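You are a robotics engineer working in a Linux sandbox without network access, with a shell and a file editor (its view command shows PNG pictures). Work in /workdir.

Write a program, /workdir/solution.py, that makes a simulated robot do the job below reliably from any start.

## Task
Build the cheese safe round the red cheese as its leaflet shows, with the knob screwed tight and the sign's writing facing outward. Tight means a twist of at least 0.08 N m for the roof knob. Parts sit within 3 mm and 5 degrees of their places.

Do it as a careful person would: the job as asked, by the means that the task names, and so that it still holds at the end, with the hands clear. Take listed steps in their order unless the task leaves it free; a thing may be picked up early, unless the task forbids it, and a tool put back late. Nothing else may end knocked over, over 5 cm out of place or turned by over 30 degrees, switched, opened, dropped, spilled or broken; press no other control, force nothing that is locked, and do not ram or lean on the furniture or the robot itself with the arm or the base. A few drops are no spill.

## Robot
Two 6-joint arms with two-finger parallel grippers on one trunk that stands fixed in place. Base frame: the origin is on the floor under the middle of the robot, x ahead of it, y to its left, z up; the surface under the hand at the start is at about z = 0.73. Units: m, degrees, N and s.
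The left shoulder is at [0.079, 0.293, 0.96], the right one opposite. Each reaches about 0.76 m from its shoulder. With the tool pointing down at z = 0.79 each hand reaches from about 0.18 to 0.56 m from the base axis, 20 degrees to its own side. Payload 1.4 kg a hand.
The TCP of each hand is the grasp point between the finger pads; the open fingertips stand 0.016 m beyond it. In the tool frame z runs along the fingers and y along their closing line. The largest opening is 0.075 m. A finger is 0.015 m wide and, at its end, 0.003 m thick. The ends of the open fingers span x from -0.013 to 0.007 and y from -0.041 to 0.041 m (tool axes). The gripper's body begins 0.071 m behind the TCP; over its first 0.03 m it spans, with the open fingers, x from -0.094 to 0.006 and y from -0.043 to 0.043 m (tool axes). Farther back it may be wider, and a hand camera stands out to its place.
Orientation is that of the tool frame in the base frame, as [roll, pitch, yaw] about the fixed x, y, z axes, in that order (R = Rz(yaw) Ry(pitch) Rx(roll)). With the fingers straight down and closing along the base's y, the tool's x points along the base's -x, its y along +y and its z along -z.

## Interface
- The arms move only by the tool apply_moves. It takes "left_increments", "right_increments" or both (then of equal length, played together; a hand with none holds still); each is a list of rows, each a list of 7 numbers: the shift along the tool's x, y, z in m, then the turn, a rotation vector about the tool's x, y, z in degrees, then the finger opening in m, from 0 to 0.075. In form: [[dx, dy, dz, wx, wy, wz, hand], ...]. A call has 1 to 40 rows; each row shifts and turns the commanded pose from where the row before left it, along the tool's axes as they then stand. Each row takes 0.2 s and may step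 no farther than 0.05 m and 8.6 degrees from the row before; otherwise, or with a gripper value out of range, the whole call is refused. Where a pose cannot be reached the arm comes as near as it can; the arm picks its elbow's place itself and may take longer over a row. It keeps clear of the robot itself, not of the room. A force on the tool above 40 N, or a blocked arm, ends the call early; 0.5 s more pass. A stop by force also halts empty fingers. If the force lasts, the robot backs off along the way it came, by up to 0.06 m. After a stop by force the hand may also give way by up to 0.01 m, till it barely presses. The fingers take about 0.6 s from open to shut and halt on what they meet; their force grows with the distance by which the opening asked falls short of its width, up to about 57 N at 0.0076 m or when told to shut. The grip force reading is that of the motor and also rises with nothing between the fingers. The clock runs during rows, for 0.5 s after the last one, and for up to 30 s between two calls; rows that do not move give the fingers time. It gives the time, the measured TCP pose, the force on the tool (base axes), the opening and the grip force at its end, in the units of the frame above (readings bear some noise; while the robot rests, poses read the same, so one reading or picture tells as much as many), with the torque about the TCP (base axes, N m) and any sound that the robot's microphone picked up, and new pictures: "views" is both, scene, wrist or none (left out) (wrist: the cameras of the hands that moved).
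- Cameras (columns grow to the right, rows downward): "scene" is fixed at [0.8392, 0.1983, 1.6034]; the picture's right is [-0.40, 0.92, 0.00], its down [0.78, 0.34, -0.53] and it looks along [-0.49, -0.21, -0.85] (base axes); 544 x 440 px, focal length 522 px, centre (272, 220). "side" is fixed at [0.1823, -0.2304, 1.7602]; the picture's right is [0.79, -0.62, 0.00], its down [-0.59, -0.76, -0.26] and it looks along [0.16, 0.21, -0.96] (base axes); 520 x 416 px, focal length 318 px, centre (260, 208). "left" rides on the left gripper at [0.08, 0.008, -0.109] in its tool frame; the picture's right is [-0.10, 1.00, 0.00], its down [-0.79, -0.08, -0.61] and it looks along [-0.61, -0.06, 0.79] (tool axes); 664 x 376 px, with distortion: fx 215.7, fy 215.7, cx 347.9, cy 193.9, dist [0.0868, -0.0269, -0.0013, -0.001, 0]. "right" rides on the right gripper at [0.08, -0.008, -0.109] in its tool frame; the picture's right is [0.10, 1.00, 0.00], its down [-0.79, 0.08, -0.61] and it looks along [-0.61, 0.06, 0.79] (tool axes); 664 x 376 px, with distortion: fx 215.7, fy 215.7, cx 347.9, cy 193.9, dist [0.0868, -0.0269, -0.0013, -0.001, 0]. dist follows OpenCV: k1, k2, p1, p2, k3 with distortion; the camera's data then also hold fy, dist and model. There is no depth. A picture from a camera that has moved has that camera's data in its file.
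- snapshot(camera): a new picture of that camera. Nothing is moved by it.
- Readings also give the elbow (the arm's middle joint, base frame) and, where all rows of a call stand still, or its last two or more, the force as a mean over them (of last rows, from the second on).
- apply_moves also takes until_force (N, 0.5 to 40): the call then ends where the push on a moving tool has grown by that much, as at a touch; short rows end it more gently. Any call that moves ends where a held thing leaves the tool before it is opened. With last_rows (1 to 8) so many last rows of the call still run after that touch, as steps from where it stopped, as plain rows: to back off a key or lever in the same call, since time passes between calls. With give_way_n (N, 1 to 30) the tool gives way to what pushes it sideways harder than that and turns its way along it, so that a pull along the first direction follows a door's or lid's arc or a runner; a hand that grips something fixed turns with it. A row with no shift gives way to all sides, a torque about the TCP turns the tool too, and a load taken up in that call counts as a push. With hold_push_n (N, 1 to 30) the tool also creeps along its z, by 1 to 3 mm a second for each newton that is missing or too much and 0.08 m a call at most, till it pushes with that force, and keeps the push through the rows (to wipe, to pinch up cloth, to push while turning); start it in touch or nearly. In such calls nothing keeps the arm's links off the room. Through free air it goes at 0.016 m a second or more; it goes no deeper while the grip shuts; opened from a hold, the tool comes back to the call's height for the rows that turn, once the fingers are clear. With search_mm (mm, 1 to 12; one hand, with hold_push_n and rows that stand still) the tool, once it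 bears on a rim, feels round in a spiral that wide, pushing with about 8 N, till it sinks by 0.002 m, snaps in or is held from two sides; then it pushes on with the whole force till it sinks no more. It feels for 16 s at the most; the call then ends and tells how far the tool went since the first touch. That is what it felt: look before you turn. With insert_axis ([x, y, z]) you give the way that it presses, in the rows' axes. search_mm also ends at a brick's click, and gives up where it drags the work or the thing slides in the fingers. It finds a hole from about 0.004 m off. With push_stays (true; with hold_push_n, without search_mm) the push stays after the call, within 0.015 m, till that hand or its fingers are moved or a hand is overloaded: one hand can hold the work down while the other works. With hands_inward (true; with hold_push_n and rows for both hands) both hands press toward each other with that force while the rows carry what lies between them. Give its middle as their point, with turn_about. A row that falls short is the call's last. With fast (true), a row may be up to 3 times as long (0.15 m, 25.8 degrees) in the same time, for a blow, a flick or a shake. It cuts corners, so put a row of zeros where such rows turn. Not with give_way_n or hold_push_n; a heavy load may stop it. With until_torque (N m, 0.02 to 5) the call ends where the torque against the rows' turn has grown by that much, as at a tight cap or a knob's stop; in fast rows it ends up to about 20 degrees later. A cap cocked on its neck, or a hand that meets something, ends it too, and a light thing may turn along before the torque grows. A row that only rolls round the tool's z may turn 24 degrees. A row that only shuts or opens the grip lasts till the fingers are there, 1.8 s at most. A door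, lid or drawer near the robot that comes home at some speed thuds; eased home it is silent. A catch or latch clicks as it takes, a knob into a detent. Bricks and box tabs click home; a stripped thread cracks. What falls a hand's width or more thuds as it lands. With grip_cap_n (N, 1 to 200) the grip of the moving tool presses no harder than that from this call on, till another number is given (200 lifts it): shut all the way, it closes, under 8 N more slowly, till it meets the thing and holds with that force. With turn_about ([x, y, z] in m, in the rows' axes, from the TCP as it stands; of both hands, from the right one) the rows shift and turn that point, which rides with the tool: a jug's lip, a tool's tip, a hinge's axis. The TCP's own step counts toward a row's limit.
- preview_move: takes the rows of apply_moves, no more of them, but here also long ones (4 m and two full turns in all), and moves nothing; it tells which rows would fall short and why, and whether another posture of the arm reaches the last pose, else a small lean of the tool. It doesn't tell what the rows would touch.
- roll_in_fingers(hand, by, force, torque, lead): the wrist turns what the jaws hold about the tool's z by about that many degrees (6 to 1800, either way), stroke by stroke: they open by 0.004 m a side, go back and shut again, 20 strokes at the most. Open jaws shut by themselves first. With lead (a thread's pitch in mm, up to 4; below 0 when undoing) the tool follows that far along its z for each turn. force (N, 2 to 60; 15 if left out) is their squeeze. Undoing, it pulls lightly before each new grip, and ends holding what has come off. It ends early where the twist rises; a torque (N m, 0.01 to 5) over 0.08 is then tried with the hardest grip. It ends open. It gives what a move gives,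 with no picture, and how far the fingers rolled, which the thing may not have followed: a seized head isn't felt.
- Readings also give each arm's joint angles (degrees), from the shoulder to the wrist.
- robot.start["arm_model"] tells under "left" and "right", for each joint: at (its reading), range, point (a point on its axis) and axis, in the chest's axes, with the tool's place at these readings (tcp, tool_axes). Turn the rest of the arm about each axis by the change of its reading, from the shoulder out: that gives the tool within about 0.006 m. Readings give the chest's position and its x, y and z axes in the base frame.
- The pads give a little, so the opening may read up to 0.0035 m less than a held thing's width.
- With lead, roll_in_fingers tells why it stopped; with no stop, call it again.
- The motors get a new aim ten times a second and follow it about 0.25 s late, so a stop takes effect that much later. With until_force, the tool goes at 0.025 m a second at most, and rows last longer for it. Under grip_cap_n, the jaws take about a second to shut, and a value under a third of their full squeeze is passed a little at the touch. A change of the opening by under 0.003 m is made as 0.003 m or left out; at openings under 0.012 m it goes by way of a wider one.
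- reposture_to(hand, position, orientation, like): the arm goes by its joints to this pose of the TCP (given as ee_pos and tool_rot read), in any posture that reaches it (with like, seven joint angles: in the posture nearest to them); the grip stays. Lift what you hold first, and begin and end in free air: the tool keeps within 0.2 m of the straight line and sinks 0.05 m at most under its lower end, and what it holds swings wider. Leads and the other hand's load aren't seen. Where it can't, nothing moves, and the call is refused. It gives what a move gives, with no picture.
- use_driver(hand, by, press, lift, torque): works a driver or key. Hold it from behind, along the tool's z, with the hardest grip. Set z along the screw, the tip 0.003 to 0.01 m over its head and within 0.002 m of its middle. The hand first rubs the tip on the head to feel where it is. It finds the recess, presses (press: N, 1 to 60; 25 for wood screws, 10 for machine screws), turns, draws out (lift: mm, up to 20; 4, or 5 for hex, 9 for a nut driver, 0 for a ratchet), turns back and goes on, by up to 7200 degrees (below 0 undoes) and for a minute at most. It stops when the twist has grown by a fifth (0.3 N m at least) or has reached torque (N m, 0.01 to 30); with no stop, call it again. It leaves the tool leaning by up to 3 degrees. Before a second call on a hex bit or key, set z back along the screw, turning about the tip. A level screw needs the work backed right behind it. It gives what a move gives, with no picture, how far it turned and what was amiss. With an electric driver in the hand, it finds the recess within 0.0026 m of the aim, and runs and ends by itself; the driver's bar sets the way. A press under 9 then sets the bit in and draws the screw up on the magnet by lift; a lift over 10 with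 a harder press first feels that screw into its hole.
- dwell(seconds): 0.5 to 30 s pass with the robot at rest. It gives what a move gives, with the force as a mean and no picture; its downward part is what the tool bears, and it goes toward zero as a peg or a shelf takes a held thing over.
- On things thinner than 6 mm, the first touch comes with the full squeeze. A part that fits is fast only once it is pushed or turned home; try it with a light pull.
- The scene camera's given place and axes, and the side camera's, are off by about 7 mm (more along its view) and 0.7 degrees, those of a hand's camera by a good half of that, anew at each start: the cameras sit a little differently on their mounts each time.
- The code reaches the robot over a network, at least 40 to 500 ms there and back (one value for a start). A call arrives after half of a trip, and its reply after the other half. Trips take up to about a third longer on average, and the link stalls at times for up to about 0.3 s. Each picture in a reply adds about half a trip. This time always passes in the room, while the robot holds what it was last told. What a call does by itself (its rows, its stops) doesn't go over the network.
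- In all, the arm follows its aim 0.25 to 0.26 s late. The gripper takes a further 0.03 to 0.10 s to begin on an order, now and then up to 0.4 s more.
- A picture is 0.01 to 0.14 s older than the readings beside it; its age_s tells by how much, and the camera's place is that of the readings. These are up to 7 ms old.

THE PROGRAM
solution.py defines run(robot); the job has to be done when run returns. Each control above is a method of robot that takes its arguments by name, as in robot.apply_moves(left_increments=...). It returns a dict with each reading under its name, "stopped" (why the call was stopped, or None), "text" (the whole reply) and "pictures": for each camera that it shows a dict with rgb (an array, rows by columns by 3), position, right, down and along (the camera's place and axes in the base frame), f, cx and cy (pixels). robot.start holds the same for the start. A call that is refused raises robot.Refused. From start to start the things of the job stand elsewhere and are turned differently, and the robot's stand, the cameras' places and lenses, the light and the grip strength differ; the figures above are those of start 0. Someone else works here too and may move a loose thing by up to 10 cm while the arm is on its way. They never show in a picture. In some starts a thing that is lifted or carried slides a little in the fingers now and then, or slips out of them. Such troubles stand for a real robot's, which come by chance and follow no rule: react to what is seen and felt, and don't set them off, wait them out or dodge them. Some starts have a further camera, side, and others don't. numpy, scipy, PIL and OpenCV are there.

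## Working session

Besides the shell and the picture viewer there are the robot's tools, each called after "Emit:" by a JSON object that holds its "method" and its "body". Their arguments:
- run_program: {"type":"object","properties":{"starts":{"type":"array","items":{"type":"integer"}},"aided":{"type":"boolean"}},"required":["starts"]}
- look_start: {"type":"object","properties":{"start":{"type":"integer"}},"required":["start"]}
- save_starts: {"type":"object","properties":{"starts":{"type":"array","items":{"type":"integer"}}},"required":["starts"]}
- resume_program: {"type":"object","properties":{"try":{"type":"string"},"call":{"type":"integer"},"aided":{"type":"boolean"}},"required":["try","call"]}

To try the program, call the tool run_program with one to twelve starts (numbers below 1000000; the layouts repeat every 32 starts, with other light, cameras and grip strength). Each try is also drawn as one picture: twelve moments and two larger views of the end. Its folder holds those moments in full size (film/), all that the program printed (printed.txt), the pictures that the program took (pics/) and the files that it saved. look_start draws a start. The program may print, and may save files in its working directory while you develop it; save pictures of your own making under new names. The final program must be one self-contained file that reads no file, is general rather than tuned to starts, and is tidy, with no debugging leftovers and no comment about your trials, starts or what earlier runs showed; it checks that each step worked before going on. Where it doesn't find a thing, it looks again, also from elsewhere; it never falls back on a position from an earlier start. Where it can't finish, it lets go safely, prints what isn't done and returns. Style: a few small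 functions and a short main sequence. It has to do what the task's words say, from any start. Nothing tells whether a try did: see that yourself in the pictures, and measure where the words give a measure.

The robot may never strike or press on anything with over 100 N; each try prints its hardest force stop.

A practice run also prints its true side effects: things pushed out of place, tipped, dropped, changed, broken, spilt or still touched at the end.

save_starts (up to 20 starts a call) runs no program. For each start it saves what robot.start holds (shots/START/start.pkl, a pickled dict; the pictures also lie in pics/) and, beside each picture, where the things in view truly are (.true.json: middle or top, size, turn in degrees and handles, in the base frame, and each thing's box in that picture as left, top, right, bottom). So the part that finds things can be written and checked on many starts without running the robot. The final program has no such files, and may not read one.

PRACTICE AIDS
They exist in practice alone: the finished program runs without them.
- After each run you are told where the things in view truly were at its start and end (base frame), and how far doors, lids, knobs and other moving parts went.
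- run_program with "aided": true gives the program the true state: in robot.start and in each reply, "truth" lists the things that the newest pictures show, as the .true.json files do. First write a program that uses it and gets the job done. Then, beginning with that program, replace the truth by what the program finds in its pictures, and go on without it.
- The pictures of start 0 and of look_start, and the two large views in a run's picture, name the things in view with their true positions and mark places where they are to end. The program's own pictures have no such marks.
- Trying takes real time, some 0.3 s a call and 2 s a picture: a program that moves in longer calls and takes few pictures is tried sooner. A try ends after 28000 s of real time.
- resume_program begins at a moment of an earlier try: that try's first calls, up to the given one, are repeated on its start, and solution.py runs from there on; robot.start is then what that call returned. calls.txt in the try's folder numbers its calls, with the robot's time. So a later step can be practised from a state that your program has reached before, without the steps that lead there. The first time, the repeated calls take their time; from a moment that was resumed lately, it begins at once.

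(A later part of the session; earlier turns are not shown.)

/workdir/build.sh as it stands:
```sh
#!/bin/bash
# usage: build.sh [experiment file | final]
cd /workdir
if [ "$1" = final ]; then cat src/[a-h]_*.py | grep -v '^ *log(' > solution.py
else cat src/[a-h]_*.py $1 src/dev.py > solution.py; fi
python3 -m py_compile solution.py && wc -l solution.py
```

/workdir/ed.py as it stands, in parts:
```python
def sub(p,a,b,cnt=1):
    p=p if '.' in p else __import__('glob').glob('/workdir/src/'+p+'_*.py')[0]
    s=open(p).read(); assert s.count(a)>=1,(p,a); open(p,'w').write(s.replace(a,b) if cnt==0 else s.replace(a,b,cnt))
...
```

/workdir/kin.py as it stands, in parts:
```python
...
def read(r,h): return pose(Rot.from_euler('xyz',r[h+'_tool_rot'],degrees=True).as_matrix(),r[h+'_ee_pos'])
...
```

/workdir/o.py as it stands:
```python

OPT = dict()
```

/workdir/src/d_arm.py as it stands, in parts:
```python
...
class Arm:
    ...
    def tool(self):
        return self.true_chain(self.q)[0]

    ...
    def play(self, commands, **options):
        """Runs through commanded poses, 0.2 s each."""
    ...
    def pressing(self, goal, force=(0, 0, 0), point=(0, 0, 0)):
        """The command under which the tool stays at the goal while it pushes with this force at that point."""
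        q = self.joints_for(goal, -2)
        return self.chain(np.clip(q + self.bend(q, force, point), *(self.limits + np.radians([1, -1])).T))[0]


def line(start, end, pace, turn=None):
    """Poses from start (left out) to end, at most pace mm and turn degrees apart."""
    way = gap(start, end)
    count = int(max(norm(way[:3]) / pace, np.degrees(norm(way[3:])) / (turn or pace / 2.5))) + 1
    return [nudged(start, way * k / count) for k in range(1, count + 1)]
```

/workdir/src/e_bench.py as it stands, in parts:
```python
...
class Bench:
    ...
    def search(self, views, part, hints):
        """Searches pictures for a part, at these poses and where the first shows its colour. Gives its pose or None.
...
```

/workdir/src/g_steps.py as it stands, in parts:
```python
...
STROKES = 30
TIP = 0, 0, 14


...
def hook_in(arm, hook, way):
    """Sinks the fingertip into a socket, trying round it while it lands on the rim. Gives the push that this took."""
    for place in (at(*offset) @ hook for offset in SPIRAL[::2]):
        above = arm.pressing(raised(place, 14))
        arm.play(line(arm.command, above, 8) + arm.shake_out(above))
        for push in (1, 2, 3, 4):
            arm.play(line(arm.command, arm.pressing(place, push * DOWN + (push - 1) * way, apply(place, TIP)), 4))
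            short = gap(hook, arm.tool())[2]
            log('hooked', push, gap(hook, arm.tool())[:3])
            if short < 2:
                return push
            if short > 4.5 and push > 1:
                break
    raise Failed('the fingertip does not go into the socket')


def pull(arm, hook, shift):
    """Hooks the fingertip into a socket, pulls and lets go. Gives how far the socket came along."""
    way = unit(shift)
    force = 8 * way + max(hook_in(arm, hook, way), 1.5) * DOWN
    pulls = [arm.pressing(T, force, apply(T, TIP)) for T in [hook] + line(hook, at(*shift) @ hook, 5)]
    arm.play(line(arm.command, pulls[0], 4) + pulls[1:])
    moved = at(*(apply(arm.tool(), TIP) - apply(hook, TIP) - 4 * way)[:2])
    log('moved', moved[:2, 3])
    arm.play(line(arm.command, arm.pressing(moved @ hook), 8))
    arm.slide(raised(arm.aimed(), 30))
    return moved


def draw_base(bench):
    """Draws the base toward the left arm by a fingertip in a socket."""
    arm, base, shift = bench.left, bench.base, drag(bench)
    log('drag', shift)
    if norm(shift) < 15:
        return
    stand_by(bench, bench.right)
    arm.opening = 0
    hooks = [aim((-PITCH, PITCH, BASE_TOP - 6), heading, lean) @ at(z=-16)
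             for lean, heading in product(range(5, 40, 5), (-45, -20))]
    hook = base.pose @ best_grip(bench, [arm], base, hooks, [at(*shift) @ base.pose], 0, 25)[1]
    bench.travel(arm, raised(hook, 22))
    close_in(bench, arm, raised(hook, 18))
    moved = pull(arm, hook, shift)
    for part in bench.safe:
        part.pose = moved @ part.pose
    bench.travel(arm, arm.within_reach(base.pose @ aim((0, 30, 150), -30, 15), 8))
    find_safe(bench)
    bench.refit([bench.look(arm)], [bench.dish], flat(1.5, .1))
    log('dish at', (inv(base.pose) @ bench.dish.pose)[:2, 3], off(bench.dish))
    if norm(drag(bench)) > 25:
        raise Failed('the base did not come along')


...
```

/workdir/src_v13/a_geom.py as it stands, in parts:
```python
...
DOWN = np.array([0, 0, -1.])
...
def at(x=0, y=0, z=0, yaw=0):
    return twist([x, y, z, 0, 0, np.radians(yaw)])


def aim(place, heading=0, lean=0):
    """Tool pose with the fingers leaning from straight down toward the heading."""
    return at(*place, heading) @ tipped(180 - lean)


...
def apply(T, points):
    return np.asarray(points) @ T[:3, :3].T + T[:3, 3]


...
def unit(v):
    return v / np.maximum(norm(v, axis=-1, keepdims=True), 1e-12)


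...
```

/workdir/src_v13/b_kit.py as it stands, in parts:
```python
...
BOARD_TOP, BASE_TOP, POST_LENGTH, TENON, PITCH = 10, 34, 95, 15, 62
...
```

```bash
cd /workdir && grep -E "scan|point" runs/050_start1078/dev.log | tail -26; grep -h "grip base" runs/04[78]_start*/dev.log | sed 's/^\[[0-9]*\] //' | sort | uniq -c; grep -h "drag" runs/04[78]_start*/dev.log | head -30
```

```text
[224] scan 0 20 54.646296949324345
[231] point -4 -4 [-4.2  -5.29  7.18] [-3.95 -4.8   7.08]
[233] point -4 -2 [-3.92 -2.    7.37] [-5.39 -3.03  6.84]
[235] point -4 0 [-3.67 -1.73  7.26] [-4.16 -2.01  7.36]
[237] point -4 2 [-3.18  1.06  7.42] [-3.68  1.56  6.71]
[239] point -4 4 [-3.53  3.6   7.51] [-4.33  3.91  6.64]
[241] point -2 -4 [-2.62 -3.77  7.52] [-3.3  -4.43  6.91]
[243] point -2 -2 [-2.88 -1.25  7.54] [-3.18 -1.15  7.07]
[245] point -2 0 [-2.88 -1.26  7.04] [-2.7  -0.78  7.  ]
[247] point -2 2 [-2.18  2.31  7.43] [-3.25  1.08  7.45]
[249] point -2 4 [-2.25  4.34  7.19] [-2.93  4.06  7.29]
[251] point 0 -4 [-0.1  -4.07  3.3 ] [ 0.35 -1.73  3.04]
[253] point 0 -2 [-0.11 -2.22  2.96] [-0.52 -1.93  2.72]
[255] point 0 0 [ 0.02 -0.21  3.31] [-0.27  0.23  1.94]
[257] point 0 2 [-0.42  2.04  3.17] [-0.43  2.64  2.39]
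[259] point 0 4 [0.02 3.77 3.39] [-0.38  4.78  2.57]
[261] point 2 -4 [ 1.54 -3.93  3.68] [ 1.02 -3.23  3.39]
[263] point 2 -2 [ 1.79 -2.68  3.79] [-0.21 -0.68  3.03]
[265] point 2 0 [2.04 0.02 3.9 ] [1.54 0.05 2.8 ]
[267] point 2 2 [0.95 0.85 3.77] [1.3  2.29 2.86]
[269] point 2 4 [1.05 5.   3.5 ] [-0.13  4.65  3.02]
[271] point 4 -4 [ 4.06 -3.69  4.48] [ 3.67 -3.38  4.11]
[273] point 4 -2 [ 3.71 -0.96  4.09] [ 2.46 -1.81  3.83]
[275] point 4 0 [ 4.01 -1.38  4.23] [ 2.91 -0.96  3.76]
[277] point 4 2 [4.3  2.99 4.44] [3.33 2.23 4.26]
[279] point 4 4 [4.16 4.91 4.31] [2.63 3.69 3.9 ]
     20 grip base left [-64.  64.  44.] lean 5 head -45 -45 merit 36
      7 grip base left [-65.  65.  44.] lean 10 head -45 -45 merit 36
      3 grip base left [-66.  66.  43.] lean 15 head -45 -45 merit 35
      1 grip base left [-69.  65.  42.] lean 25 head -20 -20 merit 30
[73] drag [-57.48  69.15   0.  ]
[74] drag [-57.44  69.11   0.  ]
[44] drag [-28.76  34.6    0.  ]
[57] drag [-57.53  69.22   0.  ]
[45] drag [-57.6   69.31   0.  ]
[38] drag [-57.54  69.22   0.  ]
[46] drag [-28.87  34.73   0.  ]
[44] drag [-57.52  69.2    0.  ]
[43] drag [-0.  0.  0.]
[73] drag [-57.65  69.37   0.  ]
[41] drag [-0.  0.  0.]
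[75] drag [-57.74  69.47   0.  ]
[75] drag [-57.32  68.96   0.  ]
[80] drag [-57.53  69.22   0.  ]
[100] drag [-57.83  69.58   0.  ]
[38] drag [-57.54  69.23   0.  ]
[78] drag [-57.38  69.04   0.  ]
[75] drag [-57.55  69.24   0.  ]
[41] drag [-57.54  69.23   0.  ]
[42] drag [-57.6  69.3   0. ]
[77] drag [-57.48  69.16   0.  ]
[97] drag [-57.86  69.61   0.  ]
[43] drag [-57.64  69.35   0.  ]
[82] drag [-29.07  34.98   0.  ]
[41] drag [-57.59  69.28   0.  ]
[45] drag [-28.77  34.61   0.  ]
[62] drag [-29.07  34.98   0.  ]
[80] drag [-29.08  34.98   0.  ]
[100] drag [-29.14  35.06   0.  ]
[120] drag [-28.99  34.88   0.  ]
```

```bash
cd /workdir && cat > e1.py <<'E'
from ed import *
sub('g', "TIP = 0, 0, 14\n", "TIP = np.array([5, 0, 16])  # the lowest edge of the shut fingers as they lean\n")
sub('g', """            if short < 2:
                return push
            if short > 4.5 and push > 1:
                break
""", """            if short < 1.5 + push / 2:
                return push
            if short > 5 and push > 1:
                break
""")
sub('g', """    hooks = [aim((-PITCH, PITCH, BASE_TOP - 6), heading, lean) @ at(z=-16)
             for lean, heading in product(range(5, 40, 5), (-45, -20))]
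""", """    hooks = [aim((-PITCH - 3, PITCH, BASE_TOP - 7), heading, lean) @ at(*-TIP)
             for lean, heading in product((20, 25, 30, 35), (0, -10, -20))]
""")
E
cat ed.py; python3 e1.py && echo "OPT = dict(last='cheese')" > x6.py && ./build.sh x6.py
```

```text
def sub(p,a,b,cnt=1):
    p=p if '.' in p else __import__('glob').glob('/workdir/src/'+p+'_*.py')[0]
    s=open(p).read(); assert s.count(a)>=1,(p,a); open(p,'w').write(s.replace(a,b) if cnt==0 else s.replace(a,b,cnt))
def between(p,a,b,new):
    p=p if '.' in p else __import__('glob').glob('/workdir/src/'+p+'_*.py')[0]
    s=open(p).read(); i=s.index(a); j=s.index(b,i) if b else len(s); open(p,'w').write(s[:i]+new+s[j:])
1646 solution.py
```

Emit:
{"method": "run_program", "body": {"starts": [1110,1104,1124,1135,1101,1125,1109,1120,1123,1121,1126,1133], "aided": true}}

```text
start 1110: the program ran to its end; ended at 143 s after 62 calls; force stops 0; side effects: none; picture: runs/051_start1110/film.png
truly, at the start (base frame, m): corner post middle [0.555, 0.235, 0.802], turned -90.0 degrees; corner post middle [0.555, 0.177, 0.802], turned 0.0 degrees; corner post middle [0.555, 0.119, 0.802], turned -90.0 degrees; corner post middle [0.555, 0.061, 0.802], turned 180.0 degrees; fly screen middle [0.315, 0.18, 0.79], turned -90.0 degrees; fly screen middle [0.361, 0.18, 0.79], turned -90.0 degrees; fly screen middle [0.407, 0.18, 0.79], turned -90.0 degrees; fly screen middle [0.453, 0.18, 0.79], turned -90.0 degrees; cheese dish middle [0.326, -0.245, 0.75], turned 87.0 degrees; waxed cheese truckle middle [0.382, -0.422, 0.751], turned -32.0 degrees; cheese safe roof middle [0.515, -0.29, 0.763], turned -90.0 degrees; slate sign middle [0.31, 0.045, 0.765], turned -90.0 degrees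; roof knob middle [0.279, -0.019, 0.755], turned 20.0 degrees; cheese safe base middle [0.474, -0.072, 0.754], turned -90.0 degrees; green work board middle [0.44, -0.06, 0.745], turned -90.0 degrees
truly, at the end (base frame, m): corner post middle [0.555, 0.235, 0.802], turned -90.0 degrees; corner post middle [0.555, 0.177, 0.802], turned 0.0 degrees; corner post middle [0.555, 0.119, 0.802], turned -90.0 degrees; corner post middle [0.555, 0.061, 0.802], turned -180.0 degrees; fly screen middle [0.315, 0.18, 0.79], turned -90.0 degrees; fly screen middle [0.361, 0.18, 0.79], turned -90.0 degrees; fly screen middle [0.407, 0.18, 0.79], turned -90.0 degrees; fly screen middle [0.453, 0.18, 0.79], turned -90.0 degrees; cheese dish middle [0.456, -0.04, 0.774], turned 89.0 degrees; waxed cheese truckle middle [0.382, -0.422, 0.751], turned -32.0 degrees; cheese safe roof middle [0.515, -0.29, 0.763], turned -90.0 degrees; slate sign middle [0.31, 0.045, 0.765], turned -90.0 degrees; roof knob middle [0.279, -0.019, 0.755], turned 20.0 degrees; cheese safe base middle [0.445, -0.039, 0.754], turned -90.0 degrees; green work board middle [0.44, -0.06, 0.745], turned -90.0 degrees; cheese safe leaflet middle [0.76, -0.06, 0.863], turned -94.0 degrees

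start 1104: the program ran to its end; ended at 129 s after 63 calls; force stops 0; side effects: none; picture: runs/051_start1104/film.png
truly, at the start (base frame, m): corner post middle [0.605, 0.185, 0.802], turned -90.0 degrees; corner post middle [0.605, 0.127, 0.802], turned 0.0 degrees; corner post middle [0.605, 0.069, 0.802], turned -90.0 degrees; corner post middle [0.605, 0.011, 0.802], turned -180.0 degrees; fly screen middle [0.365, 0.13, 0.79], turned -90.0 degrees; fly screen middle [0.411, 0.13, 0.79], turned -90.0 degrees; fly screen middle [0.457, 0.13, 0.79], turned -90.0 degrees; fly screen middle [0.503, 0.13, 0.79], turned -90.0 degrees; cheese dish middle [0.39, -0.275, 0.75], turned -90.0 degrees; waxed cheese truckle middle [0.45, -0.47, 0.751], turned -62.0 degrees; cheese safe roof middle [0.565, -0.34, 0.763], turned -90.0 degrees; slate sign middle [0.36, -0.005, 0.765], turned -90.0 degrees; roof knob middle [0.314, -0.038, 0.745], turned -130.0 degrees; cheese safe base middle [0.525, -0.122, 0.754], turned -90.0 degrees; green work board middle [0.49, -0.11, 0.745], turned -90.0 degrees
truly, at the end (base frame, m): corner post middle [0.605, 0.185, 0.802], turned -90.0 degrees; corner post middle [0.605, 0.127, 0.802], turned 0.0 degrees; corner post middle [0.605, 0.069, 0.802], turned -90.0 degrees; corner post middle [0.605, 0.011, 0.802], turned -180.0 degrees; fly screen middle [0.365, 0.13, 0.79], turned -90.0 degrees; fly screen middle [0.411, 0.13, 0.79], turned -90.0 degrees; fly screen middle [0.457, 0.13, 0.79], turned -90.0 degrees; fly screen middle [0.503, 0.13, 0.79], turned -90.0 degrees; cheese dish middle [0.481, -0.063, 0.774], turned -93.0 degrees; waxed cheese truckle middle [0.45, -0.47, 0.751], turned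 -62.0 degrees; cheese safe roof middle [0.565, -0.34, 0.763], turned -90.0 degrees; slate sign middle [0.36, -0.005, 0.765], turned -90.0 degrees; roof knob middle [0.314, -0.038, 0.745], turned -130.0 degrees; cheese safe base middle [0.47, -0.061, 0.754], turned -92.0 degrees; green work board middle [0.49, -0.11, 0.745], turned -90.0 degrees; teal t-shirt middle [0.738, -0.561, 0.762], its own corners (two of the hem, then the upper outer ends) [[0.659, -0.565, 0.731], [0.731, -0.557, 0.731], [0.787, -0.659, 0.731], [0.683, -0.484, 0.731]], the middle of its top edge [0.822, -0.583, 0.735], 20% lying open

start 1124: the program ran to its end; ended at 198 s after 92 calls; force stops 0; side effects: none; picture: runs/051_start1124/film.png
truly, at the start (base frame, m): corner post middle [0.605, 0.285, 0.802], turned -90.0 degrees; corner post middle [0.605, 0.227, 0.802], turned 0.0 degrees; corner post middle [0.605, 0.169, 0.802], turned -90.0 degrees; corner post middle [0.605, 0.111, 0.802], turned -180.0 degrees; fly screen middle [0.365, 0.23, 0.79], turned -90.0 degrees; fly screen middle [0.411, 0.23, 0.79], turned -90.0 degrees; fly screen middle [0.457, 0.23, 0.79], turned -90.0 degrees; fly screen middle [0.503, 0.23, 0.79], turned -90.0 degrees; cheese dish middle [0.39, -0.175, 0.75], turned -90.0 degrees; waxed cheese truckle middle [0.406, -0.366, 0.755], turned 163.0 degrees; cheese safe roof middle [0.565, -0.24, 0.763], turned -90.0 degrees; slate sign middle [0.36, 0.095, 0.765], turned -90.0 degrees; roof knob middle [0.366, 0.027, 0.755], turned 142.0 degrees; cheese safe base middle [0.525, -0.022, 0.754], turned -90.0 degrees; green work board middle [0.49, -0.01, 0.745], turned -90.0 degrees
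truly, at the end (base frame, m): corner post middle [0.605, 0.285, 0.802], turned -90.0 degrees; corner post middle [0.605, 0.227, 0.802], turned 0.0 degrees; corner post middle [0.605, 0.169, 0.802], turned -90.0 degrees; corner post middle [0.605, 0.111, 0.802], turned -180.0 degrees; fly screen middle [0.365, 0.23, 0.79], turned -90.0 degrees; fly screen middle [0.411, 0.23, 0.79], turned -90.0 degrees; fly screen middle [0.457, 0.23, 0.79], turned -90.0 degrees; fly screen middle [0.503, 0.23, 0.79], turned -90.0 degrees; cheese dish middle [0.483, 0.037, 0.774], turned -92.0 degrees; waxed cheese truckle middle [0.406, -0.366, 0.755], turned 164.0 degrees; cheese safe roof middle [0.565, -0.24, 0.763], turned -90.0 degrees; slate sign middle [0.36, 0.095, 0.765], turned -90.0 degrees; roof knob middle [0.365, -0.141, 0.755], turned 170.0 degrees; cheese safe base middle [0.471, 0.038, 0.754], turned -91.0 degrees; green work board middle [0.49, -0.01, 0.745], turned -90.0 degrees; cheese safe leaflet middle [0.824, 0.011, 0.863], turned -84.0 degrees

start 1135: the program ran to its end; ended at 193 s after 92 calls; force stops 0; side effects: none; picture: runs/051_start1135/film.png
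truly, at the start (base frame, m): corner post middle [0.605, 0.235, 0.802], turned -90.0 degrees; corner post middle [0.605, 0.177, 0.802], turned 0.0 degrees; corner post middle [0.605, 0.119, 0.802], turned -90.0 degrees; corner post middle [0.605, 0.061, 0.802], turned -180.0 degrees; fly screen middle [0.365, 0.18, 0.79], turned -90.0 degrees; fly screen middle [0.411, 0.18, 0.79], turned -90.0 degrees; fly screen middle [0.457, 0.18, 0.79], turned -90.0 degrees; fly screen middle [0.503, 0.18, 0.79], turned -90.0 degrees; cheese dish middle [0.39, -0.225, 0.75], turned -90.0 degrees; waxed cheese truckle middle [0.354, -0.36, 0.761], turned -64.0 degrees; cheese safe roof middle [0.565, -0.29, 0.763], turned -90.0 degrees; slate sign middle [0.36, 0.045, 0.765], turned -90.0 degrees; roof knob middle [0.337, -0.016, 0.755], turned -33.0 degrees; cheese safe base middle [0.525, -0.072, 0.754], turned -90.0 degrees; green work board middle [0.49, -0.06, 0.745], turned -90.0 degrees
truly, at the end (base frame, m): corner post middle [0.605, 0.235, 0.802], turned -90.0 degrees; corner post middle [0.605, 0.177, 0.802], turned 0.0 degrees; corner post middle [0.605, 0.119, 0.802], turned -90.0 degrees; corner post middle [0.605, 0.061, 0.802], turned -180.0 degrees; fly screen middle [0.365, 0.18, 0.79], turned -90.0 degrees; fly screen middle [0.411, 0.18, 0.79], turned -90.0 degrees; fly screen middle [0.457, 0.18, 0.79], turned -90.0 degrees; fly screen middle [0.503, 0.18, 0.79], turned -90.0 degrees; cheese dish middle [0.478, -0.007, 0.774], turned -92.0 degrees; waxed cheese truckle middle [0.354, -0.36, 0.761], turned -64.0 degrees; cheese safe roof middle [0.565, -0.29, 0.763], turned -90.0 degrees; slate sign middle [0.36, 0.045, 0.765], turned -90.0 degrees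; roof knob middle [0.406, -0.192, 0.755], turned -27.0 degrees; cheese safe base middle [0.466, -0.006, 0.754], turned -90.0 degrees; green work board middle [0.49, -0.06, 0.745], turned -90.0 degrees; teal t-shirt middle [0.738, -0.51, 0.762], its own corners (two of the hem, then the upper outer ends) [[0.659, -0.515, 0.731], [0.731, -0.507, 0.731], [0.787, -0.609, 0.731], [0.683, -0.434, 0.731]], the middle of its top edge [0.822, -0.533, 0.735], 20% lying open

start 1101: the program ran to its end; ended at 164 s after 81 calls; force stops 0; side effects: none; picture: runs/051_start1101/film.png
truly, at the start (base frame, m): corner post middle [0.555, 0.235, 0.802], turned -90.0 degrees; corner post middle [0.555, 0.177, 0.802], turned 0.0 degrees; corner post middle [0.555, 0.119, 0.802], turned -90.0 degrees; corner post middle [0.555, 0.061, 0.802], turned -180.0 degrees; fly screen middle [0.315, 0.18, 0.79], turned -90.0 degrees; fly screen middle [0.361, 0.18, 0.79], turned -90.0 degrees; fly screen middle [0.407, 0.18, 0.79], turned -90.0 degrees; fly screen middle [0.453, 0.18, 0.79], turned -90.0 degrees; cheese dish middle [0.34, -0.225, 0.75], turned -90.0 degrees; waxed cheese truckle middle [0.284, -0.405, 0.757], turned 2.0 degrees; cheese safe roof middle [0.515, -0.29, 0.763], turned -90.0 degrees; slate sign middle [0.31, 0.045, 0.765], turned -90.0 degrees; roof knob middle [0.263, 0.067, 0.745], turned -80.0 degrees; green work board middle [0.44, -0.06, 0.745], turned -90.0 degrees; cheese safe base middle [0.474, -0.072, 0.754], turned -90.0 degrees
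truly, at the end (base frame, m): corner post middle [0.555, 0.235, 0.802], turned -90.0 degrees; corner post middle [0.555, 0.177, 0.802], turned 0.0 degrees; corner post middle [0.555, 0.119, 0.802], turned -90.0 degrees; corner post middle [0.555, 0.061, 0.802], turned -180.0 degrees; fly screen middle [0.315, 0.18, 0.79], turned -90.0 degrees; fly screen middle [0.361, 0.18, 0.79], turned -90.0 degrees; fly screen middle [0.407, 0.18, 0.79], turned -90.0 degrees; fly screen middle [0.453, 0.18, 0.79], turned -90.0 degrees; cheese dish middle [0.461, -0.046, 0.774], turned -84.0 degrees; waxed cheese truckle middle [0.284, -0.405, 0.757], turned 2.0 degrees; cheese safe roof middle [0.515, -0.29, 0.763], turned -90.0 degrees; slate sign middle [0.31, 0.045, 0.765], turned -90.0 degrees; roof knob middle [0.263, 0.067, 0.745], turned -80.0 degrees; cheese safe base middle [0.45, -0.045, 0.754], turned -90.0 degrees; green work board middle [0.44, -0.06, 0.745], turned -90.0 degrees; cheese safe leaflet middle [0.772, -0.071, 0.863], turned -85.0 degrees
Trouble: the dish is not where it was.

start 1125: the program ran to its end; ended at 214 s after 90 calls; force stops 0; side effects: none; picture: runs/051_start1125/film.png
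truly, at the start (base frame, m): corner post middle [0.605, 0.335, 0.802], turned -90.0 degrees; corner post middle [0.605, 0.277, 0.802], turned 0.0 degrees; corner post middle [0.605, 0.219, 0.802], turned -90.0 degrees; corner post middle [0.605, 0.161, 0.802], turned 180.0 degrees; fly screen middle [0.365, 0.28, 0.79], turned -90.0 degrees; fly screen middle [0.411, 0.28, 0.79], turned -90.0 degrees; fly screen middle [0.457, 0.28, 0.79], turned -90.0 degrees; fly screen middle [0.503, 0.28, 0.79], turned -90.0 degrees; cheese dish middle [0.401, -0.114, 0.75], turned 77.0 degrees; waxed cheese truckle middle [0.365, -0.32, 0.751], turned -85.0 degrees; cheese safe roof middle [0.565, -0.19, 0.763], turned -90.0 degrees; slate sign middle [0.36, 0.145, 0.765], turned -90.0 degrees; roof knob middle [0.358, -0.018, 0.755], turned -23.0 degrees; green work board middle [0.49, 0.04, 0.745], turned -90.0 degrees; cheese safe base middle [0.524, 0.028, 0.754], turned -90.0 degrees
truly, at the end (base frame, m): corner post middle [0.605, 0.335, 0.802], turned -90.0 degrees; corner post middle [0.605, 0.277, 0.802], turned 0.0 degrees; corner post middle [0.605, 0.219, 0.802], turned -90.0 degrees; corner post middle [0.605, 0.161, 0.802], turned -180.0 degrees; fly screen middle [0.365, 0.28, 0.79], turned -90.0 degrees; fly screen middle [0.411, 0.28, 0.79], turned -90.0 degrees; fly screen middle [0.457, 0.28, 0.79], turned -90.0 degrees; fly screen middle [0.503, 0.28, 0.79], turned -90.0 degrees; cheese dish middle [0.481, 0.088, 0.774], turned 76.0 degrees; waxed cheese truckle middle [0.365, -0.32, 0.751], turned -85.0 degrees; cheese safe roof middle [0.565, -0.19, 0.763], turned -90.0 degrees; slate sign middle [0.36, 0.145, 0.765], turned -90.0 degrees;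 roof knob middle [0.404, -0.131, 0.755], turned -22.0 degrees; cheese safe base middle [0.47, 0.09, 0.754], turned -92.0 degrees; green work board middle [0.49, 0.04, 0.745], turned -90.0 degrees; cheese safe leaflet middle [0.773, -0.014, 0.863], turned -90.0 degrees

start 1109: the program ran to its end; ended at 175 s after 90 calls; force stops 0; side effects: none; picture: runs/051_start1109/film.png
truly, at the start (base frame, m): corner post middle [0.555, 0.335, 0.802], turned -90.0 degrees; corner post middle [0.555, 0.277, 0.802], turned 0.0 degrees; corner post middle [0.555, 0.219, 0.802], turned -90.0 degrees; corner post middle [0.555, 0.161, 0.802], turned -180.0 degrees; fly screen middle [0.315, 0.28, 0.79], turned -90.0 degrees; fly screen middle [0.361, 0.28, 0.79], turned -90.0 degrees; fly screen middle [0.407, 0.28, 0.79], turned -90.0 degrees; fly screen middle [0.453, 0.28, 0.79], turned -90.0 degrees; cheese dish middle [0.34, -0.125, 0.75], turned -90.0 degrees; waxed cheese truckle middle [0.351, -0.331, 0.751], turned -100.0 degrees; cheese safe roof middle [0.515, -0.19, 0.763], turned -90.0 degrees; slate sign middle [0.31, 0.145, 0.765], turned -90.0 degrees; roof knob middle [0.318, -0.024, 0.755], turned -90.0 degrees; cheese safe base middle [0.474, 0.028, 0.754], turned -90.0 degrees; green work board middle [0.44, 0.04, 0.745], turned -90.0 degrees
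truly, at the end (base frame, m): corner post middle [0.555, 0.335, 0.802], turned -90.0 degrees; corner post middle [0.555, 0.277, 0.802], turned 0.0 degrees; corner post middle [0.555, 0.219, 0.802], turned -90.0 degrees; corner post middle [0.555, 0.161, 0.802], turned -180.0 degrees; fly screen middle [0.315, 0.28, 0.79], turned -90.0 degrees; fly screen middle [0.361, 0.28, 0.79], turned -90.0 degrees; fly screen middle [0.407, 0.28, 0.79], turned -90.0 degrees; fly screen middle [0.453, 0.28, 0.79], turned -90.0 degrees; cheese dish middle [0.462, 0.054, 0.774], turned -91.0 degrees; waxed cheese truckle middle [0.351, -0.331, 0.751], turned -100.0 degrees; cheese safe roof middle [0.515, -0.19, 0.763], turned -90.0 degrees; slate sign middle [0.31, 0.145, 0.765], turned -90.0 degrees; roof knob middle [0.356, -0.132, 0.755], turned -89.0 degrees; cheese safe base middle [0.45, 0.055, 0.754], turned -91.0 degrees; green work board middle [0.44, 0.04, 0.745], turned -90.0 degrees; cheese safe leaflet middle [0.776, 0.005, 0.863], turned -76.0 degrees

start 1120: the program ran to its end; ended at 132 s after 62 calls; force stops 0; side effects: none; picture: runs/051_start1120/film.png
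truly, at the start (base frame, m): corner post middle [0.555, 0.285, 0.802], turned -90.0 degrees; corner post middle [0.555, 0.227, 0.802], turned 0.0 degrees; corner post middle [0.555, 0.169, 0.802], turned -90.0 degrees; corner post middle [0.555, 0.111, 0.802], turned -180.0 degrees; fly screen middle [0.315, 0.23, 0.79], turned -90.0 degrees; fly screen middle [0.361, 0.23, 0.79], turned -90.0 degrees; fly screen middle [0.407, 0.23, 0.79], turned -90.0 degrees; fly screen middle [0.453, 0.23, 0.79], turned -90.0 degrees; cheese dish middle [0.34, -0.175, 0.75], turned -90.0 degrees; waxed cheese truckle middle [0.341, -0.38, 0.751], turned -114.0 degrees; cheese safe roof middle [0.515, -0.24, 0.763], turned -90.0 degrees; slate sign middle [0.31, 0.095, 0.765], turned -90.0 degrees; roof knob middle [0.285, -0.022, 0.755], turned 103.0 degrees; green work board middle [0.44, -0.01, 0.745], turned -90.0 degrees; cheese safe base middle [0.475, -0.022, 0.754], turned -90.0 degrees; cheese safe leaflet middle [0.725, 0.049, 0.863], turned -91.0 degrees
truly, at the end (base frame, m): corner post middle [0.555, 0.285, 0.802], turned -90.0 degrees; corner post middle [0.555, 0.227, 0.802], turned 0.0 degrees; corner post middle [0.555, 0.169, 0.802], turned -90.0 degrees; corner post middle [0.555, 0.111, 0.802], turned -180.0 degrees; fly screen middle [0.315, 0.23, 0.79], turned -90.0 degrees; fly screen middle [0.361, 0.23, 0.79], turned -90.0 degrees; fly screen middle [0.407, 0.23, 0.79], turned -90.0 degrees; fly screen middle [0.453, 0.23, 0.79], turned -90.0 degrees; cheese dish middle [0.463, 0.002, 0.774], turned -84.0 degrees; waxed cheese truckle middle [0.341, -0.38, 0.751], turned -114.0 degrees; cheese safe roof middle [0.515, -0.24, 0.763], turned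 -90.0 degrees; slate sign middle [0.31, 0.095, 0.765], turned -90.0 degrees; roof knob middle [0.285, -0.022, 0.755], turned 103.0 degrees; cheese safe base middle [0.452, 0.003, 0.754], turned -90.0 degrees; green work board middle [0.44, -0.01, 0.745], turned -90.0 degrees; cheese safe leaflet middle [0.725, 0.049, 0.863], turned -91.0 degrees

start 1123: the program ran to its end; ended at 159 s after 63 calls; force stops 0; side effects: none; picture: runs/051_start1123/film.png
truly, at the start (base frame, m): corner post middle [0.605, 0.235, 0.802], turned -90.0 degrees; corner post middle [0.605, 0.177, 0.802], turned 0.0 degrees; corner post middle [0.605, 0.119, 0.802], turned -90.0 degrees; corner post middle [0.605, 0.061, 0.802], turned -180.0 degrees; fly screen middle [0.365, 0.18, 0.79], turned -90.0 degrees; fly screen middle [0.411, 0.18, 0.79], turned -90.0 degrees; fly screen middle [0.457, 0.18, 0.79], turned -90.0 degrees; fly screen middle [0.503, 0.18, 0.79], turned -90.0 degrees; cheese dish middle [0.39, -0.225, 0.75], turned -90.0 degrees; waxed cheese truckle middle [0.394, -0.383, 0.761], turned 86.0 degrees; cheese safe roof middle [0.565, -0.29, 0.763], turned -90.0 degrees; slate sign middle [0.36, 0.045, 0.765], turned -90.0 degrees; roof knob middle [0.33, -0.016, 0.755], turned 119.0 degrees; cheese safe base middle [0.525, -0.072, 0.754], turned -90.0 degrees; green work board middle [0.49, -0.06, 0.745], turned -90.0 degrees
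truly, at the end (base frame, m): corner post middle [0.605, 0.235, 0.802], turned -90.0 degrees; corner post middle [0.605, 0.177, 0.802], turned 0.0 degrees; corner post middle [0.605, 0.119, 0.802], turned -90.0 degrees; corner post middle [0.605, 0.061, 0.802], turned -180.0 degrees; fly screen middle [0.365, 0.18, 0.79], turned -90.0 degrees; fly screen middle [0.411, 0.18, 0.79], turned -90.0 degrees; fly screen middle [0.457, 0.18, 0.79], turned -90.0 degrees; fly screen middle [0.503, 0.18, 0.79], turned -90.0 degrees; cheese dish middle [0.48, -0.01, 0.774], turned -95.0 degrees; waxed cheese truckle middle [0.394, -0.383, 0.761], turned 86.0 degrees; cheese safe roof middle [0.565, -0.29, 0.763], turned -90.0 degrees; slate sign middle [0.36, 0.045, 0.765], turned -90.0 degrees; roof knob middle [0.33, -0.016, 0.755], turned 119.0 degrees; cheese safe base middle [0.469, -0.009, 0.754], turned -91.0 degrees; green work board middle [0.49, -0.06, 0.745], turned -90.0 degrees; cheese safe leaflet middle [0.806, 0.037, 0.863], turned -98.0 degrees

start 1121: the program ran to its end; ended at 207 s after 90 calls; force stops 0; side effects: none; picture: runs/051_start1121/film.png
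truly, at the start (base frame, m): corner post middle [0.605, 0.285, 0.802], turned -90.0 degrees; corner post middle [0.605, 0.227, 0.802], turned 0.0 degrees; corner post middle [0.605, 0.169, 0.802], turned -90.0 degrees; corner post middle [0.605, 0.111, 0.802], turned -180.0 degrees; fly screen middle [0.365, 0.23, 0.79], turned -90.0 degrees; fly screen middle [0.411, 0.23, 0.79], turned -90.0 degrees; fly screen middle [0.457, 0.23, 0.79], turned -90.0 degrees; fly screen middle [0.503, 0.23, 0.79], turned -90.0 degrees; cheese dish middle [0.392, -0.197, 0.75], turned 30.0 degrees; waxed cheese truckle middle [0.369, -0.301, 0.761], turned 21.0 degrees; cheese safe roof middle [0.565, -0.24, 0.763], turned -90.0 degrees; slate sign middle [0.36, 0.095, 0.765], turned -90.0 degrees; roof knob middle [0.409, 0.143, 0.755], turned 79.0 degrees; cheese safe base middle [0.525, -0.022, 0.754], turned -90.0 degrees; green work board middle [0.49, -0.01, 0.745], turned -90.0 degrees
truly, at the end (base frame, m): corner post middle [0.605, 0.285, 0.802], turned -90.0 degrees; corner post middle [0.605, 0.227, 0.802], turned 0.0 degrees; corner post middle [0.605, 0.169, 0.802], turned -90.0 degrees; corner post middle [0.605, 0.111, 0.802], turned -180.0 degrees; fly screen middle [0.365, 0.23, 0.79], turned -90.0 degrees; fly screen middle [0.411, 0.23, 0.79], turned -90.0 degrees; fly screen middle [0.457, 0.23, 0.79], turned -90.0 degrees; fly screen middle [0.503, 0.23, 0.79], turned -90.0 degrees; cheese dish middle [0.481, 0.04, 0.774], turned 28.0 degrees; waxed cheese truckle middle [0.369, -0.301, 0.761], turned 21.0 degrees; cheese safe roof middle [0.565, -0.24, 0.763], turned -90.0 degrees; slate sign middle [0.36, 0.095, 0.765], turned -90.0 degrees;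 roof knob middle [0.364, -0.143, 0.755], turned -131.0 degrees; cheese safe base middle [0.47, 0.042, 0.754], turned -90.0 degrees; green work board middle [0.49, -0.01, 0.745], turned -90.0 degrees; cheese safe leaflet middle [0.785, -0.062, 0.863], turned -91.0 degrees

start 1126: the program ran to its end; ended at 181 s after 84 calls; force stops 0; side effects: none; picture: runs/051_start1126/film.png
truly, at the start (base frame, m): corner post middle [0.555, 0.285, 0.802], turned -90.0 degrees; corner post middle [0.555, 0.227, 0.802], turned 0.0 degrees; corner post middle [0.555, 0.169, 0.802], turned -90.0 degrees; corner post middle [0.555, 0.111, 0.802], turned -180.0 degrees; fly screen middle [0.315, 0.23, 0.79], turned -90.0 degrees; fly screen middle [0.361, 0.23, 0.79], turned -90.0 degrees; fly screen middle [0.407, 0.23, 0.79], turned -90.0 degrees; fly screen middle [0.453, 0.23, 0.79], turned -90.0 degrees; cheese dish middle [0.34, -0.175, 0.75], turned -90.0 degrees; waxed cheese truckle middle [0.382, -0.329, 0.761], turned 148.0 degrees; cheese safe roof middle [0.515, -0.24, 0.763], turned -90.0 degrees; slate sign middle [0.31, 0.095, 0.765], turned -90.0 degrees; roof knob middle [0.325, 0.004, 0.755], turned 82.0 degrees; cheese safe base middle [0.475, -0.022, 0.754], turned -90.0 degrees; green work board middle [0.44, -0.01, 0.745], turned -90.0 degrees
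truly, at the end (base frame, m): corner post middle [0.555, 0.285, 0.802], turned -90.0 degrees; corner post middle [0.555, 0.227, 0.802], turned 0.0 degrees; corner post middle [0.555, 0.169, 0.802], turned -90.0 degrees; corner post middle [0.555, 0.111, 0.802], turned -180.0 degrees; fly screen middle [0.315, 0.23, 0.79], turned -90.0 degrees; fly screen middle [0.361, 0.23, 0.79], turned -90.0 degrees; fly screen middle [0.407, 0.23, 0.79], turned -90.0 degrees; fly screen middle [0.453, 0.23, 0.79], turned -90.0 degrees; cheese dish middle [0.461, 0.005, 0.774], turned -85.0 degrees; waxed cheese truckle middle [0.382, -0.329, 0.761], turned 148.0 degrees; cheese safe roof middle [0.515, -0.24, 0.763], turned -90.0 degrees; slate sign middle [0.31, 0.095, 0.765], turned -90.0 degrees; roof knob middle [0.354, -0.182, 0.755], turned 82.0 degrees; cheese safe base middle [0.449, 0.006, 0.754], turned -90.0 degrees; green work board middle [0.44, -0.01, 0.745], turned -90.0 degrees; cheese safe leaflet middle [0.762, -0.02, 0.863], turned -96.0 degrees

start 1133: the program ran to its end; ended at 133 s after 64 calls; force stops 0; side effects: none; picture: runs/051_start1133/film.png
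truly, at the start (base frame, m): corner post middle [0.555, 0.235, 0.802], turned -90.0 degrees; corner post middle [0.555, 0.177, 0.802], turned 0.0 degrees; corner post middle [0.555, 0.119, 0.802], turned -90.0 degrees; corner post middle [0.555, 0.061, 0.802], turned -180.0 degrees; fly screen middle [0.315, 0.18, 0.79], turned -90.0 degrees; fly screen middle [0.361, 0.18, 0.79], turned -90.0 degrees; fly screen middle [0.407, 0.18, 0.79], turned -90.0 degrees; fly screen middle [0.453, 0.18, 0.79], turned -90.0 degrees; cheese dish middle [0.34, -0.225, 0.75], turned -90.0 degrees; waxed cheese truckle middle [0.284, -0.405, 0.757], turned 2.0 degrees; cheese safe roof middle [0.515, -0.29, 0.763], turned -90.0 degrees; slate sign middle [0.31, 0.045, 0.765], turned -90.0 degrees; roof knob middle [0.263, 0.067, 0.745], turned -80.0 degrees; green work board middle [0.44, -0.06, 0.745], turned -90.0 degrees; cheese safe base middle [0.474, -0.072, 0.754], turned -90.0 degrees
truly, at the end (base frame, m): corner post middle [0.555, 0.235, 0.802], turned -90.0 degrees; corner post middle [0.555, 0.177, 0.802], turned 0.0 degrees; corner post middle [0.555, 0.119, 0.802], turned -90.0 degrees; corner post middle [0.555, 0.061, 0.802], turned -180.0 degrees; fly screen middle [0.315, 0.18, 0.79], turned -90.0 degrees; fly screen middle [0.361, 0.18, 0.79], turned -90.0 degrees; fly screen middle [0.407, 0.18, 0.79], turned -90.0 degrees; fly screen middle [0.453, 0.18, 0.79], turned -90.0 degrees; cheese dish middle [0.461, -0.045, 0.774], turned -88.0 degrees; waxed cheese truckle middle [0.284, -0.405, 0.757], turned 2.0 degrees; cheese safe roof middle [0.515, -0.29, 0.763], turned -90.0 degrees; slate sign middle [0.31, 0.045, 0.765], turned -90.0 degrees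; roof knob middle [0.263, 0.067, 0.745], turned -80.0 degrees; cheese safe base middle [0.45, -0.045, 0.754], turned -90.0 degrees; green work board middle [0.44, -0.06, 0.745], turned -90.0 degrees; cheese safe leaflet middle [0.772, -0.071, 0.863], turned -85.0 degrees
```

```bash
cd /workdir; for d in runs/051_start*; do echo "$d $(grep -hE 'drag|grip base|hooked|moved|dish at' $d/dev.log | sed 's/^\[[0-9]*\] //; s/  */ /g' | tr '\n' ';')"; done
```

```text
runs/051_start1101 drag [-29.01 34.9 0. ];grip base left [-66. 62. 44.] lean 20 head 0 0 merit 35;hooked 1 [ 0.22 -0.11 3.74];hooked 2 [0.67 1.35 3.96];hooked 3 [-0.74 3.19 2.55];moved [-23.95 34.52];dish at [ 1.02 -0.35] true-believed [-0.5 -0.1 0.5] yaw -84.0 tilt 0;
runs/051_start1104 drag [-57.65 69.36 0. ];grip base left [-66. 62. 44.] lean 20 head -10 -10 merit 35;hooked 1 [-1.74 0.27 3.29];hooked 2 [-1.37 0.67 2.81];hooked 3 [-2.22 -0.08 2.92];moved [-55.88 66.21];dish at [ 1.02 -1.02] true-believed [-0.4 -0.3 0. ] yaw -93.0 tilt 0;
runs/051_start1109 drag [-28.76 34.61 0. ];grip base left [-66. 62. 44.] lean 20 head -0 -0 merit 35;hooked 1 [-0.9 0.82 2.55];hooked 2 [-1. 1.44 2.58];hooked 3 [-1.98 2.56 2.15];moved [-24.86 32.62];dish at [ 1.63 -0.62] true-believed [-0.4 0. 0.6] yaw -91.0 tilt 0;
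runs/051_start1110 drag [-28.81 34.66 0. ];grip base left [-66. 62. 44.] lean 20 head 0 0 merit 35;hooked 1 [-1.9 0.24 2.93];hooked 2 [-1.93 1.81 2.19];moved [-31.63 36.66];dish at [ 1.14 -0.12] true-believed [-0.7 -0.3 0.6] yaw 89.0 tilt 0;
runs/051_start1120 drag [-28.74 34.58 0. ];grip base left [-66. 62. 44.] lean 20 head -0 -0 merit 35;hooked 1 [-0.88 1.13 2.73];hooked 2 [-1.18 1.11 2.91];hooked 3 [-1.87 3.98 2.2 ];moved [-23.38 31.3 ];dish at [ 0.08 -0.23] true-believed [ 0.1 -0.1 0.9] yaw -84.0 tilt 0;
runs/051_start1121 drag [-57.64 69.35 0. ];grip base left [-66. 62. 44.] lean 20 head 0 0 merit 35;hooked 1 [-0.82 0.88 2.79];hooked 2 [-1.39 1.92 2.68];hooked 3 [-2.04 5.25 1.92];moved [-54.36 69.83];dish at [ 0.99 -0.98] true-believed [-0.5 -0.2 0.7] yaw 28.0 tilt 0;
runs/051_start1123 drag [-57.64 69.34 0. ];grip base left [-66. 62. 44.] lean 20 head 0 0 merit 35;hooked 1 [-0.95 0.46 3.02];hooked 2 [-0.9 1.01 2.92];hooked 3 [-2.44 4.91 1.88];moved [-55.63 69.14];dish at [ 0.91 -0.77] true-believed [-0.4 0.6 0.7] yaw -95.0 tilt 0;
runs/051_start1124 drag [-57.55 69.24 0. ];grip base left [-66. 62. 44.] lean 20 head 0 0 merit 35;hooked 1 [-1.33 -0.64 2.96];hooked 2 [-0.79 1.01 2.78];hooked 3 [-1.41 5.46 2.57];moved [-52.05 68.08];dish at [ 1.49 -0.65] true-believed [-0.6 0.6 1. ] yaw -92.0 tilt 0;
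runs/051_start1125 drag [-57.53 69.21 0. ];grip base left [-66. 62. 44.] lean 20 head 0 0 merit 35;hooked 1 [-0.72 0.08 2.51];hooked 2 [-1.4 -0.01 1.81];moved [-54.98 68.4 ];dish at [ 1.07 -0.53] true-believed [ 0. -0.2 0.8] yaw 76.0 tilt 0;
runs/051_start1126 drag [-28.74 34.57 0. ];grip base left [-66. 62. 44.] lean 20 head 0 0 merit 35;hooked 1 [-1.53 -0.61 2.71];hooked 2 [-1.05 0.49 2.93];hooked 3 [-1.12 5.86 2.25];moved [-25.13 34.34];dish at [ 0.51 -0.6 ] true-believed [0.4 0.1 0.6] yaw -85.0 tilt 0;
runs/051_start1133 drag [-28.72 34.55 0. ];grip base left [-66. 62. 44.] lean 20 head -0 -0 merit 35;hooked 1 [-1.08 0.26 3.1 ];hooked 2 [-0.56 1.72 2.84];hooked 3 [-1.59 5.94 2.3 ];moved [-23.35 34.07];dish at [0.48 0.58] true-believed [-0.4 -0.4 0.6] yaw -88.0 tilt 0;
runs/051_start1135 drag [-57.3 68.94 0. ];grip base left [-66. 62. 44.] lean 20 head 0 0 merit 35;hooked 1 [0.15 0.63 2.53];hooked 2 [-1.36 -0.07 2.13];moved [-58.51 71.44];dish at [ 1.16 -1.01] true-believed [0. 0.6 0.7] yaw -92.0 tilt 0;
```

```bash
cd /workdir && cat > t70.py <<'E'
import re,sys,glob,numpy as np
for pat in sys.argv[1:]:
  for d in sorted(glob.glob('runs/%s_start*'%pat)):
    t=open(d+'/dev.log').read()
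    m=re.search(r'drag \[(.*?)\]',t); 
    if not m: continue
    want=np.array(m[1].split(),float)[:2]
    if np.hypot(*want)<15: continue
    rest=t[m.end():]
    mv=re.search(r'moved \[(.*?)\]',rest); b=re.search(r'\] base \[(.*?)\]',rest)
    if not (mv and b): continue
    mv=np.array(mv[1].split(),float); b=np.array(b[1].split(),float)
    print(d[5:], want.round(), 'moved-want',(mv-want).round(1),'base-want',(b[:2]-want).round(1),'yaw %.1f'%b[5])
E
python3 t70.py 047 051
```

```text
047_start1018 [-57.  69.] moved-want [-4.8  5.8] base-want [-6.4  3.5] yaw -0.3
047_start1023 [-57.  69.] moved-want [-5.1  4.6] base-want [-6.5  3.1] yaw -0.6
047_start1024 [-29.  35.] moved-want [-6.5  6.8] base-want [-6.5  4.6] yaw 0.1
047_start1026 [-58.  69.] moved-want [-7.5  4.8] base-want [-6.2  3.3] yaw 0.0
047_start1027 [-58.  69.] moved-want [-4.2  4.3] base-want [-6.6  1.6] yaw -0.8
047_start1031 [-58.  69.] moved-want [-6.8  5.1] base-want [-6.3  2.6] yaw 0.0
047_start1037 [-29.  35.] moved-want [-9.2 10.2] base-want [-9.4  7.3] yaw 0.4
047_start1041 [-58.  69.] moved-want [-6.6  4.5] base-want [-6.1  2.5] yaw 0.2
047_start1050 [-58.  69.] moved-want [-5.2  5.6] base-want [-6.4  2.8] yaw -0.5
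047_start1055 [-58.  69.] moved-want [-2.5  3. ] base-want [-4.1  0.2] yaw -1.0
051_start1101 [-29.  35.] moved-want [ 5.1 -0.4] base-want [ 4.5 -8.5] yaw -0.5
051_start1104 [-58.  69.] moved-want [ 1.8 -3.2] base-want [ 3.1 -9.2] yaw -1.6
051_start1109 [-29.  35.] moved-want [ 3.9 -2. ] base-want [ 4.7 -8. ] yaw -1.2
051_start1110 [-29.  35.] moved-want [-2.8  2. ] base-want [-0.6 -2.1] yaw -0.1
051_start1120 [-29.  35.] moved-want [ 5.4 -3.3] base-want [  6.5 -10. ] yaw -0.4
051_start1121 [-58.  69.] moved-want [3.3 0.5] base-want [ 3.4 -6.3] yaw -0.5
051_start1123 [-58.  69.] moved-want [ 2.  -0.2] base-want [ 2.2 -7.3] yaw -0.6
051_start1124 [-58.  69.] moved-want [ 5.5 -1.2] base-want [  4.8 -10.1] yaw -1.2
051_start1125 [-58.  69.] moved-want [ 2.6 -0.8] base-want [ 2.5 -8.3] yaw -1.8
051_start1126 [-29.  35.] moved-want [ 3.6 -0.2] base-want [ 3.8 -7. ] yaw -0.4
051_start1133 [-29.  35.] moved-want [ 5.4 -0.5] base-want [ 4.6 -7.6] yaw -0.3
051_start1135 [-57.  69.] moved-want [-1.2  2.5] base-want [-0.8 -3.6] yaw -0.3
```

```bash
cd /workdir && cat > e1.py <<'E'
from ed import *
sub('g', "if short < 1.5 + push / 2:", "if short < 2 + push / 2:")
sub('g', """    way = unit(shift)
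    force = 8 * way + max(hook_in(arm, hook, way), 1.5) * DOWN
    pulls = [arm.pressing(T, force, apply(T, TIP)) for T in [hook] + line(hook, at(*shift) @ hook, 5)]
    arm.play(line(arm.command, pulls[0], 4) + pulls[1:])
    moved = at(*(apply(arm.tool(), TIP) - apply(hook, TIP) - 4 * way)[:2])
""", """    way, play = unit(shift), 10 * unit(shift)
    force = 8 * way + max(hook_in(arm, hook, way), 1.5) * DOWN
    pulls = [arm.pressing(T, force, apply(T, TIP)) for T in [hook] + line(hook, at(*shift + play) @ hook, 5)]
    arm.play(line(arm.command, pulls[0], 4) + pulls[1:])
    moved = at(*(apply(arm.tool(), TIP) - apply(hook, TIP) - play)[:2])
""")
E
python3 e1.py && ./build.sh o.py
```

```text
1647 solution.py
```

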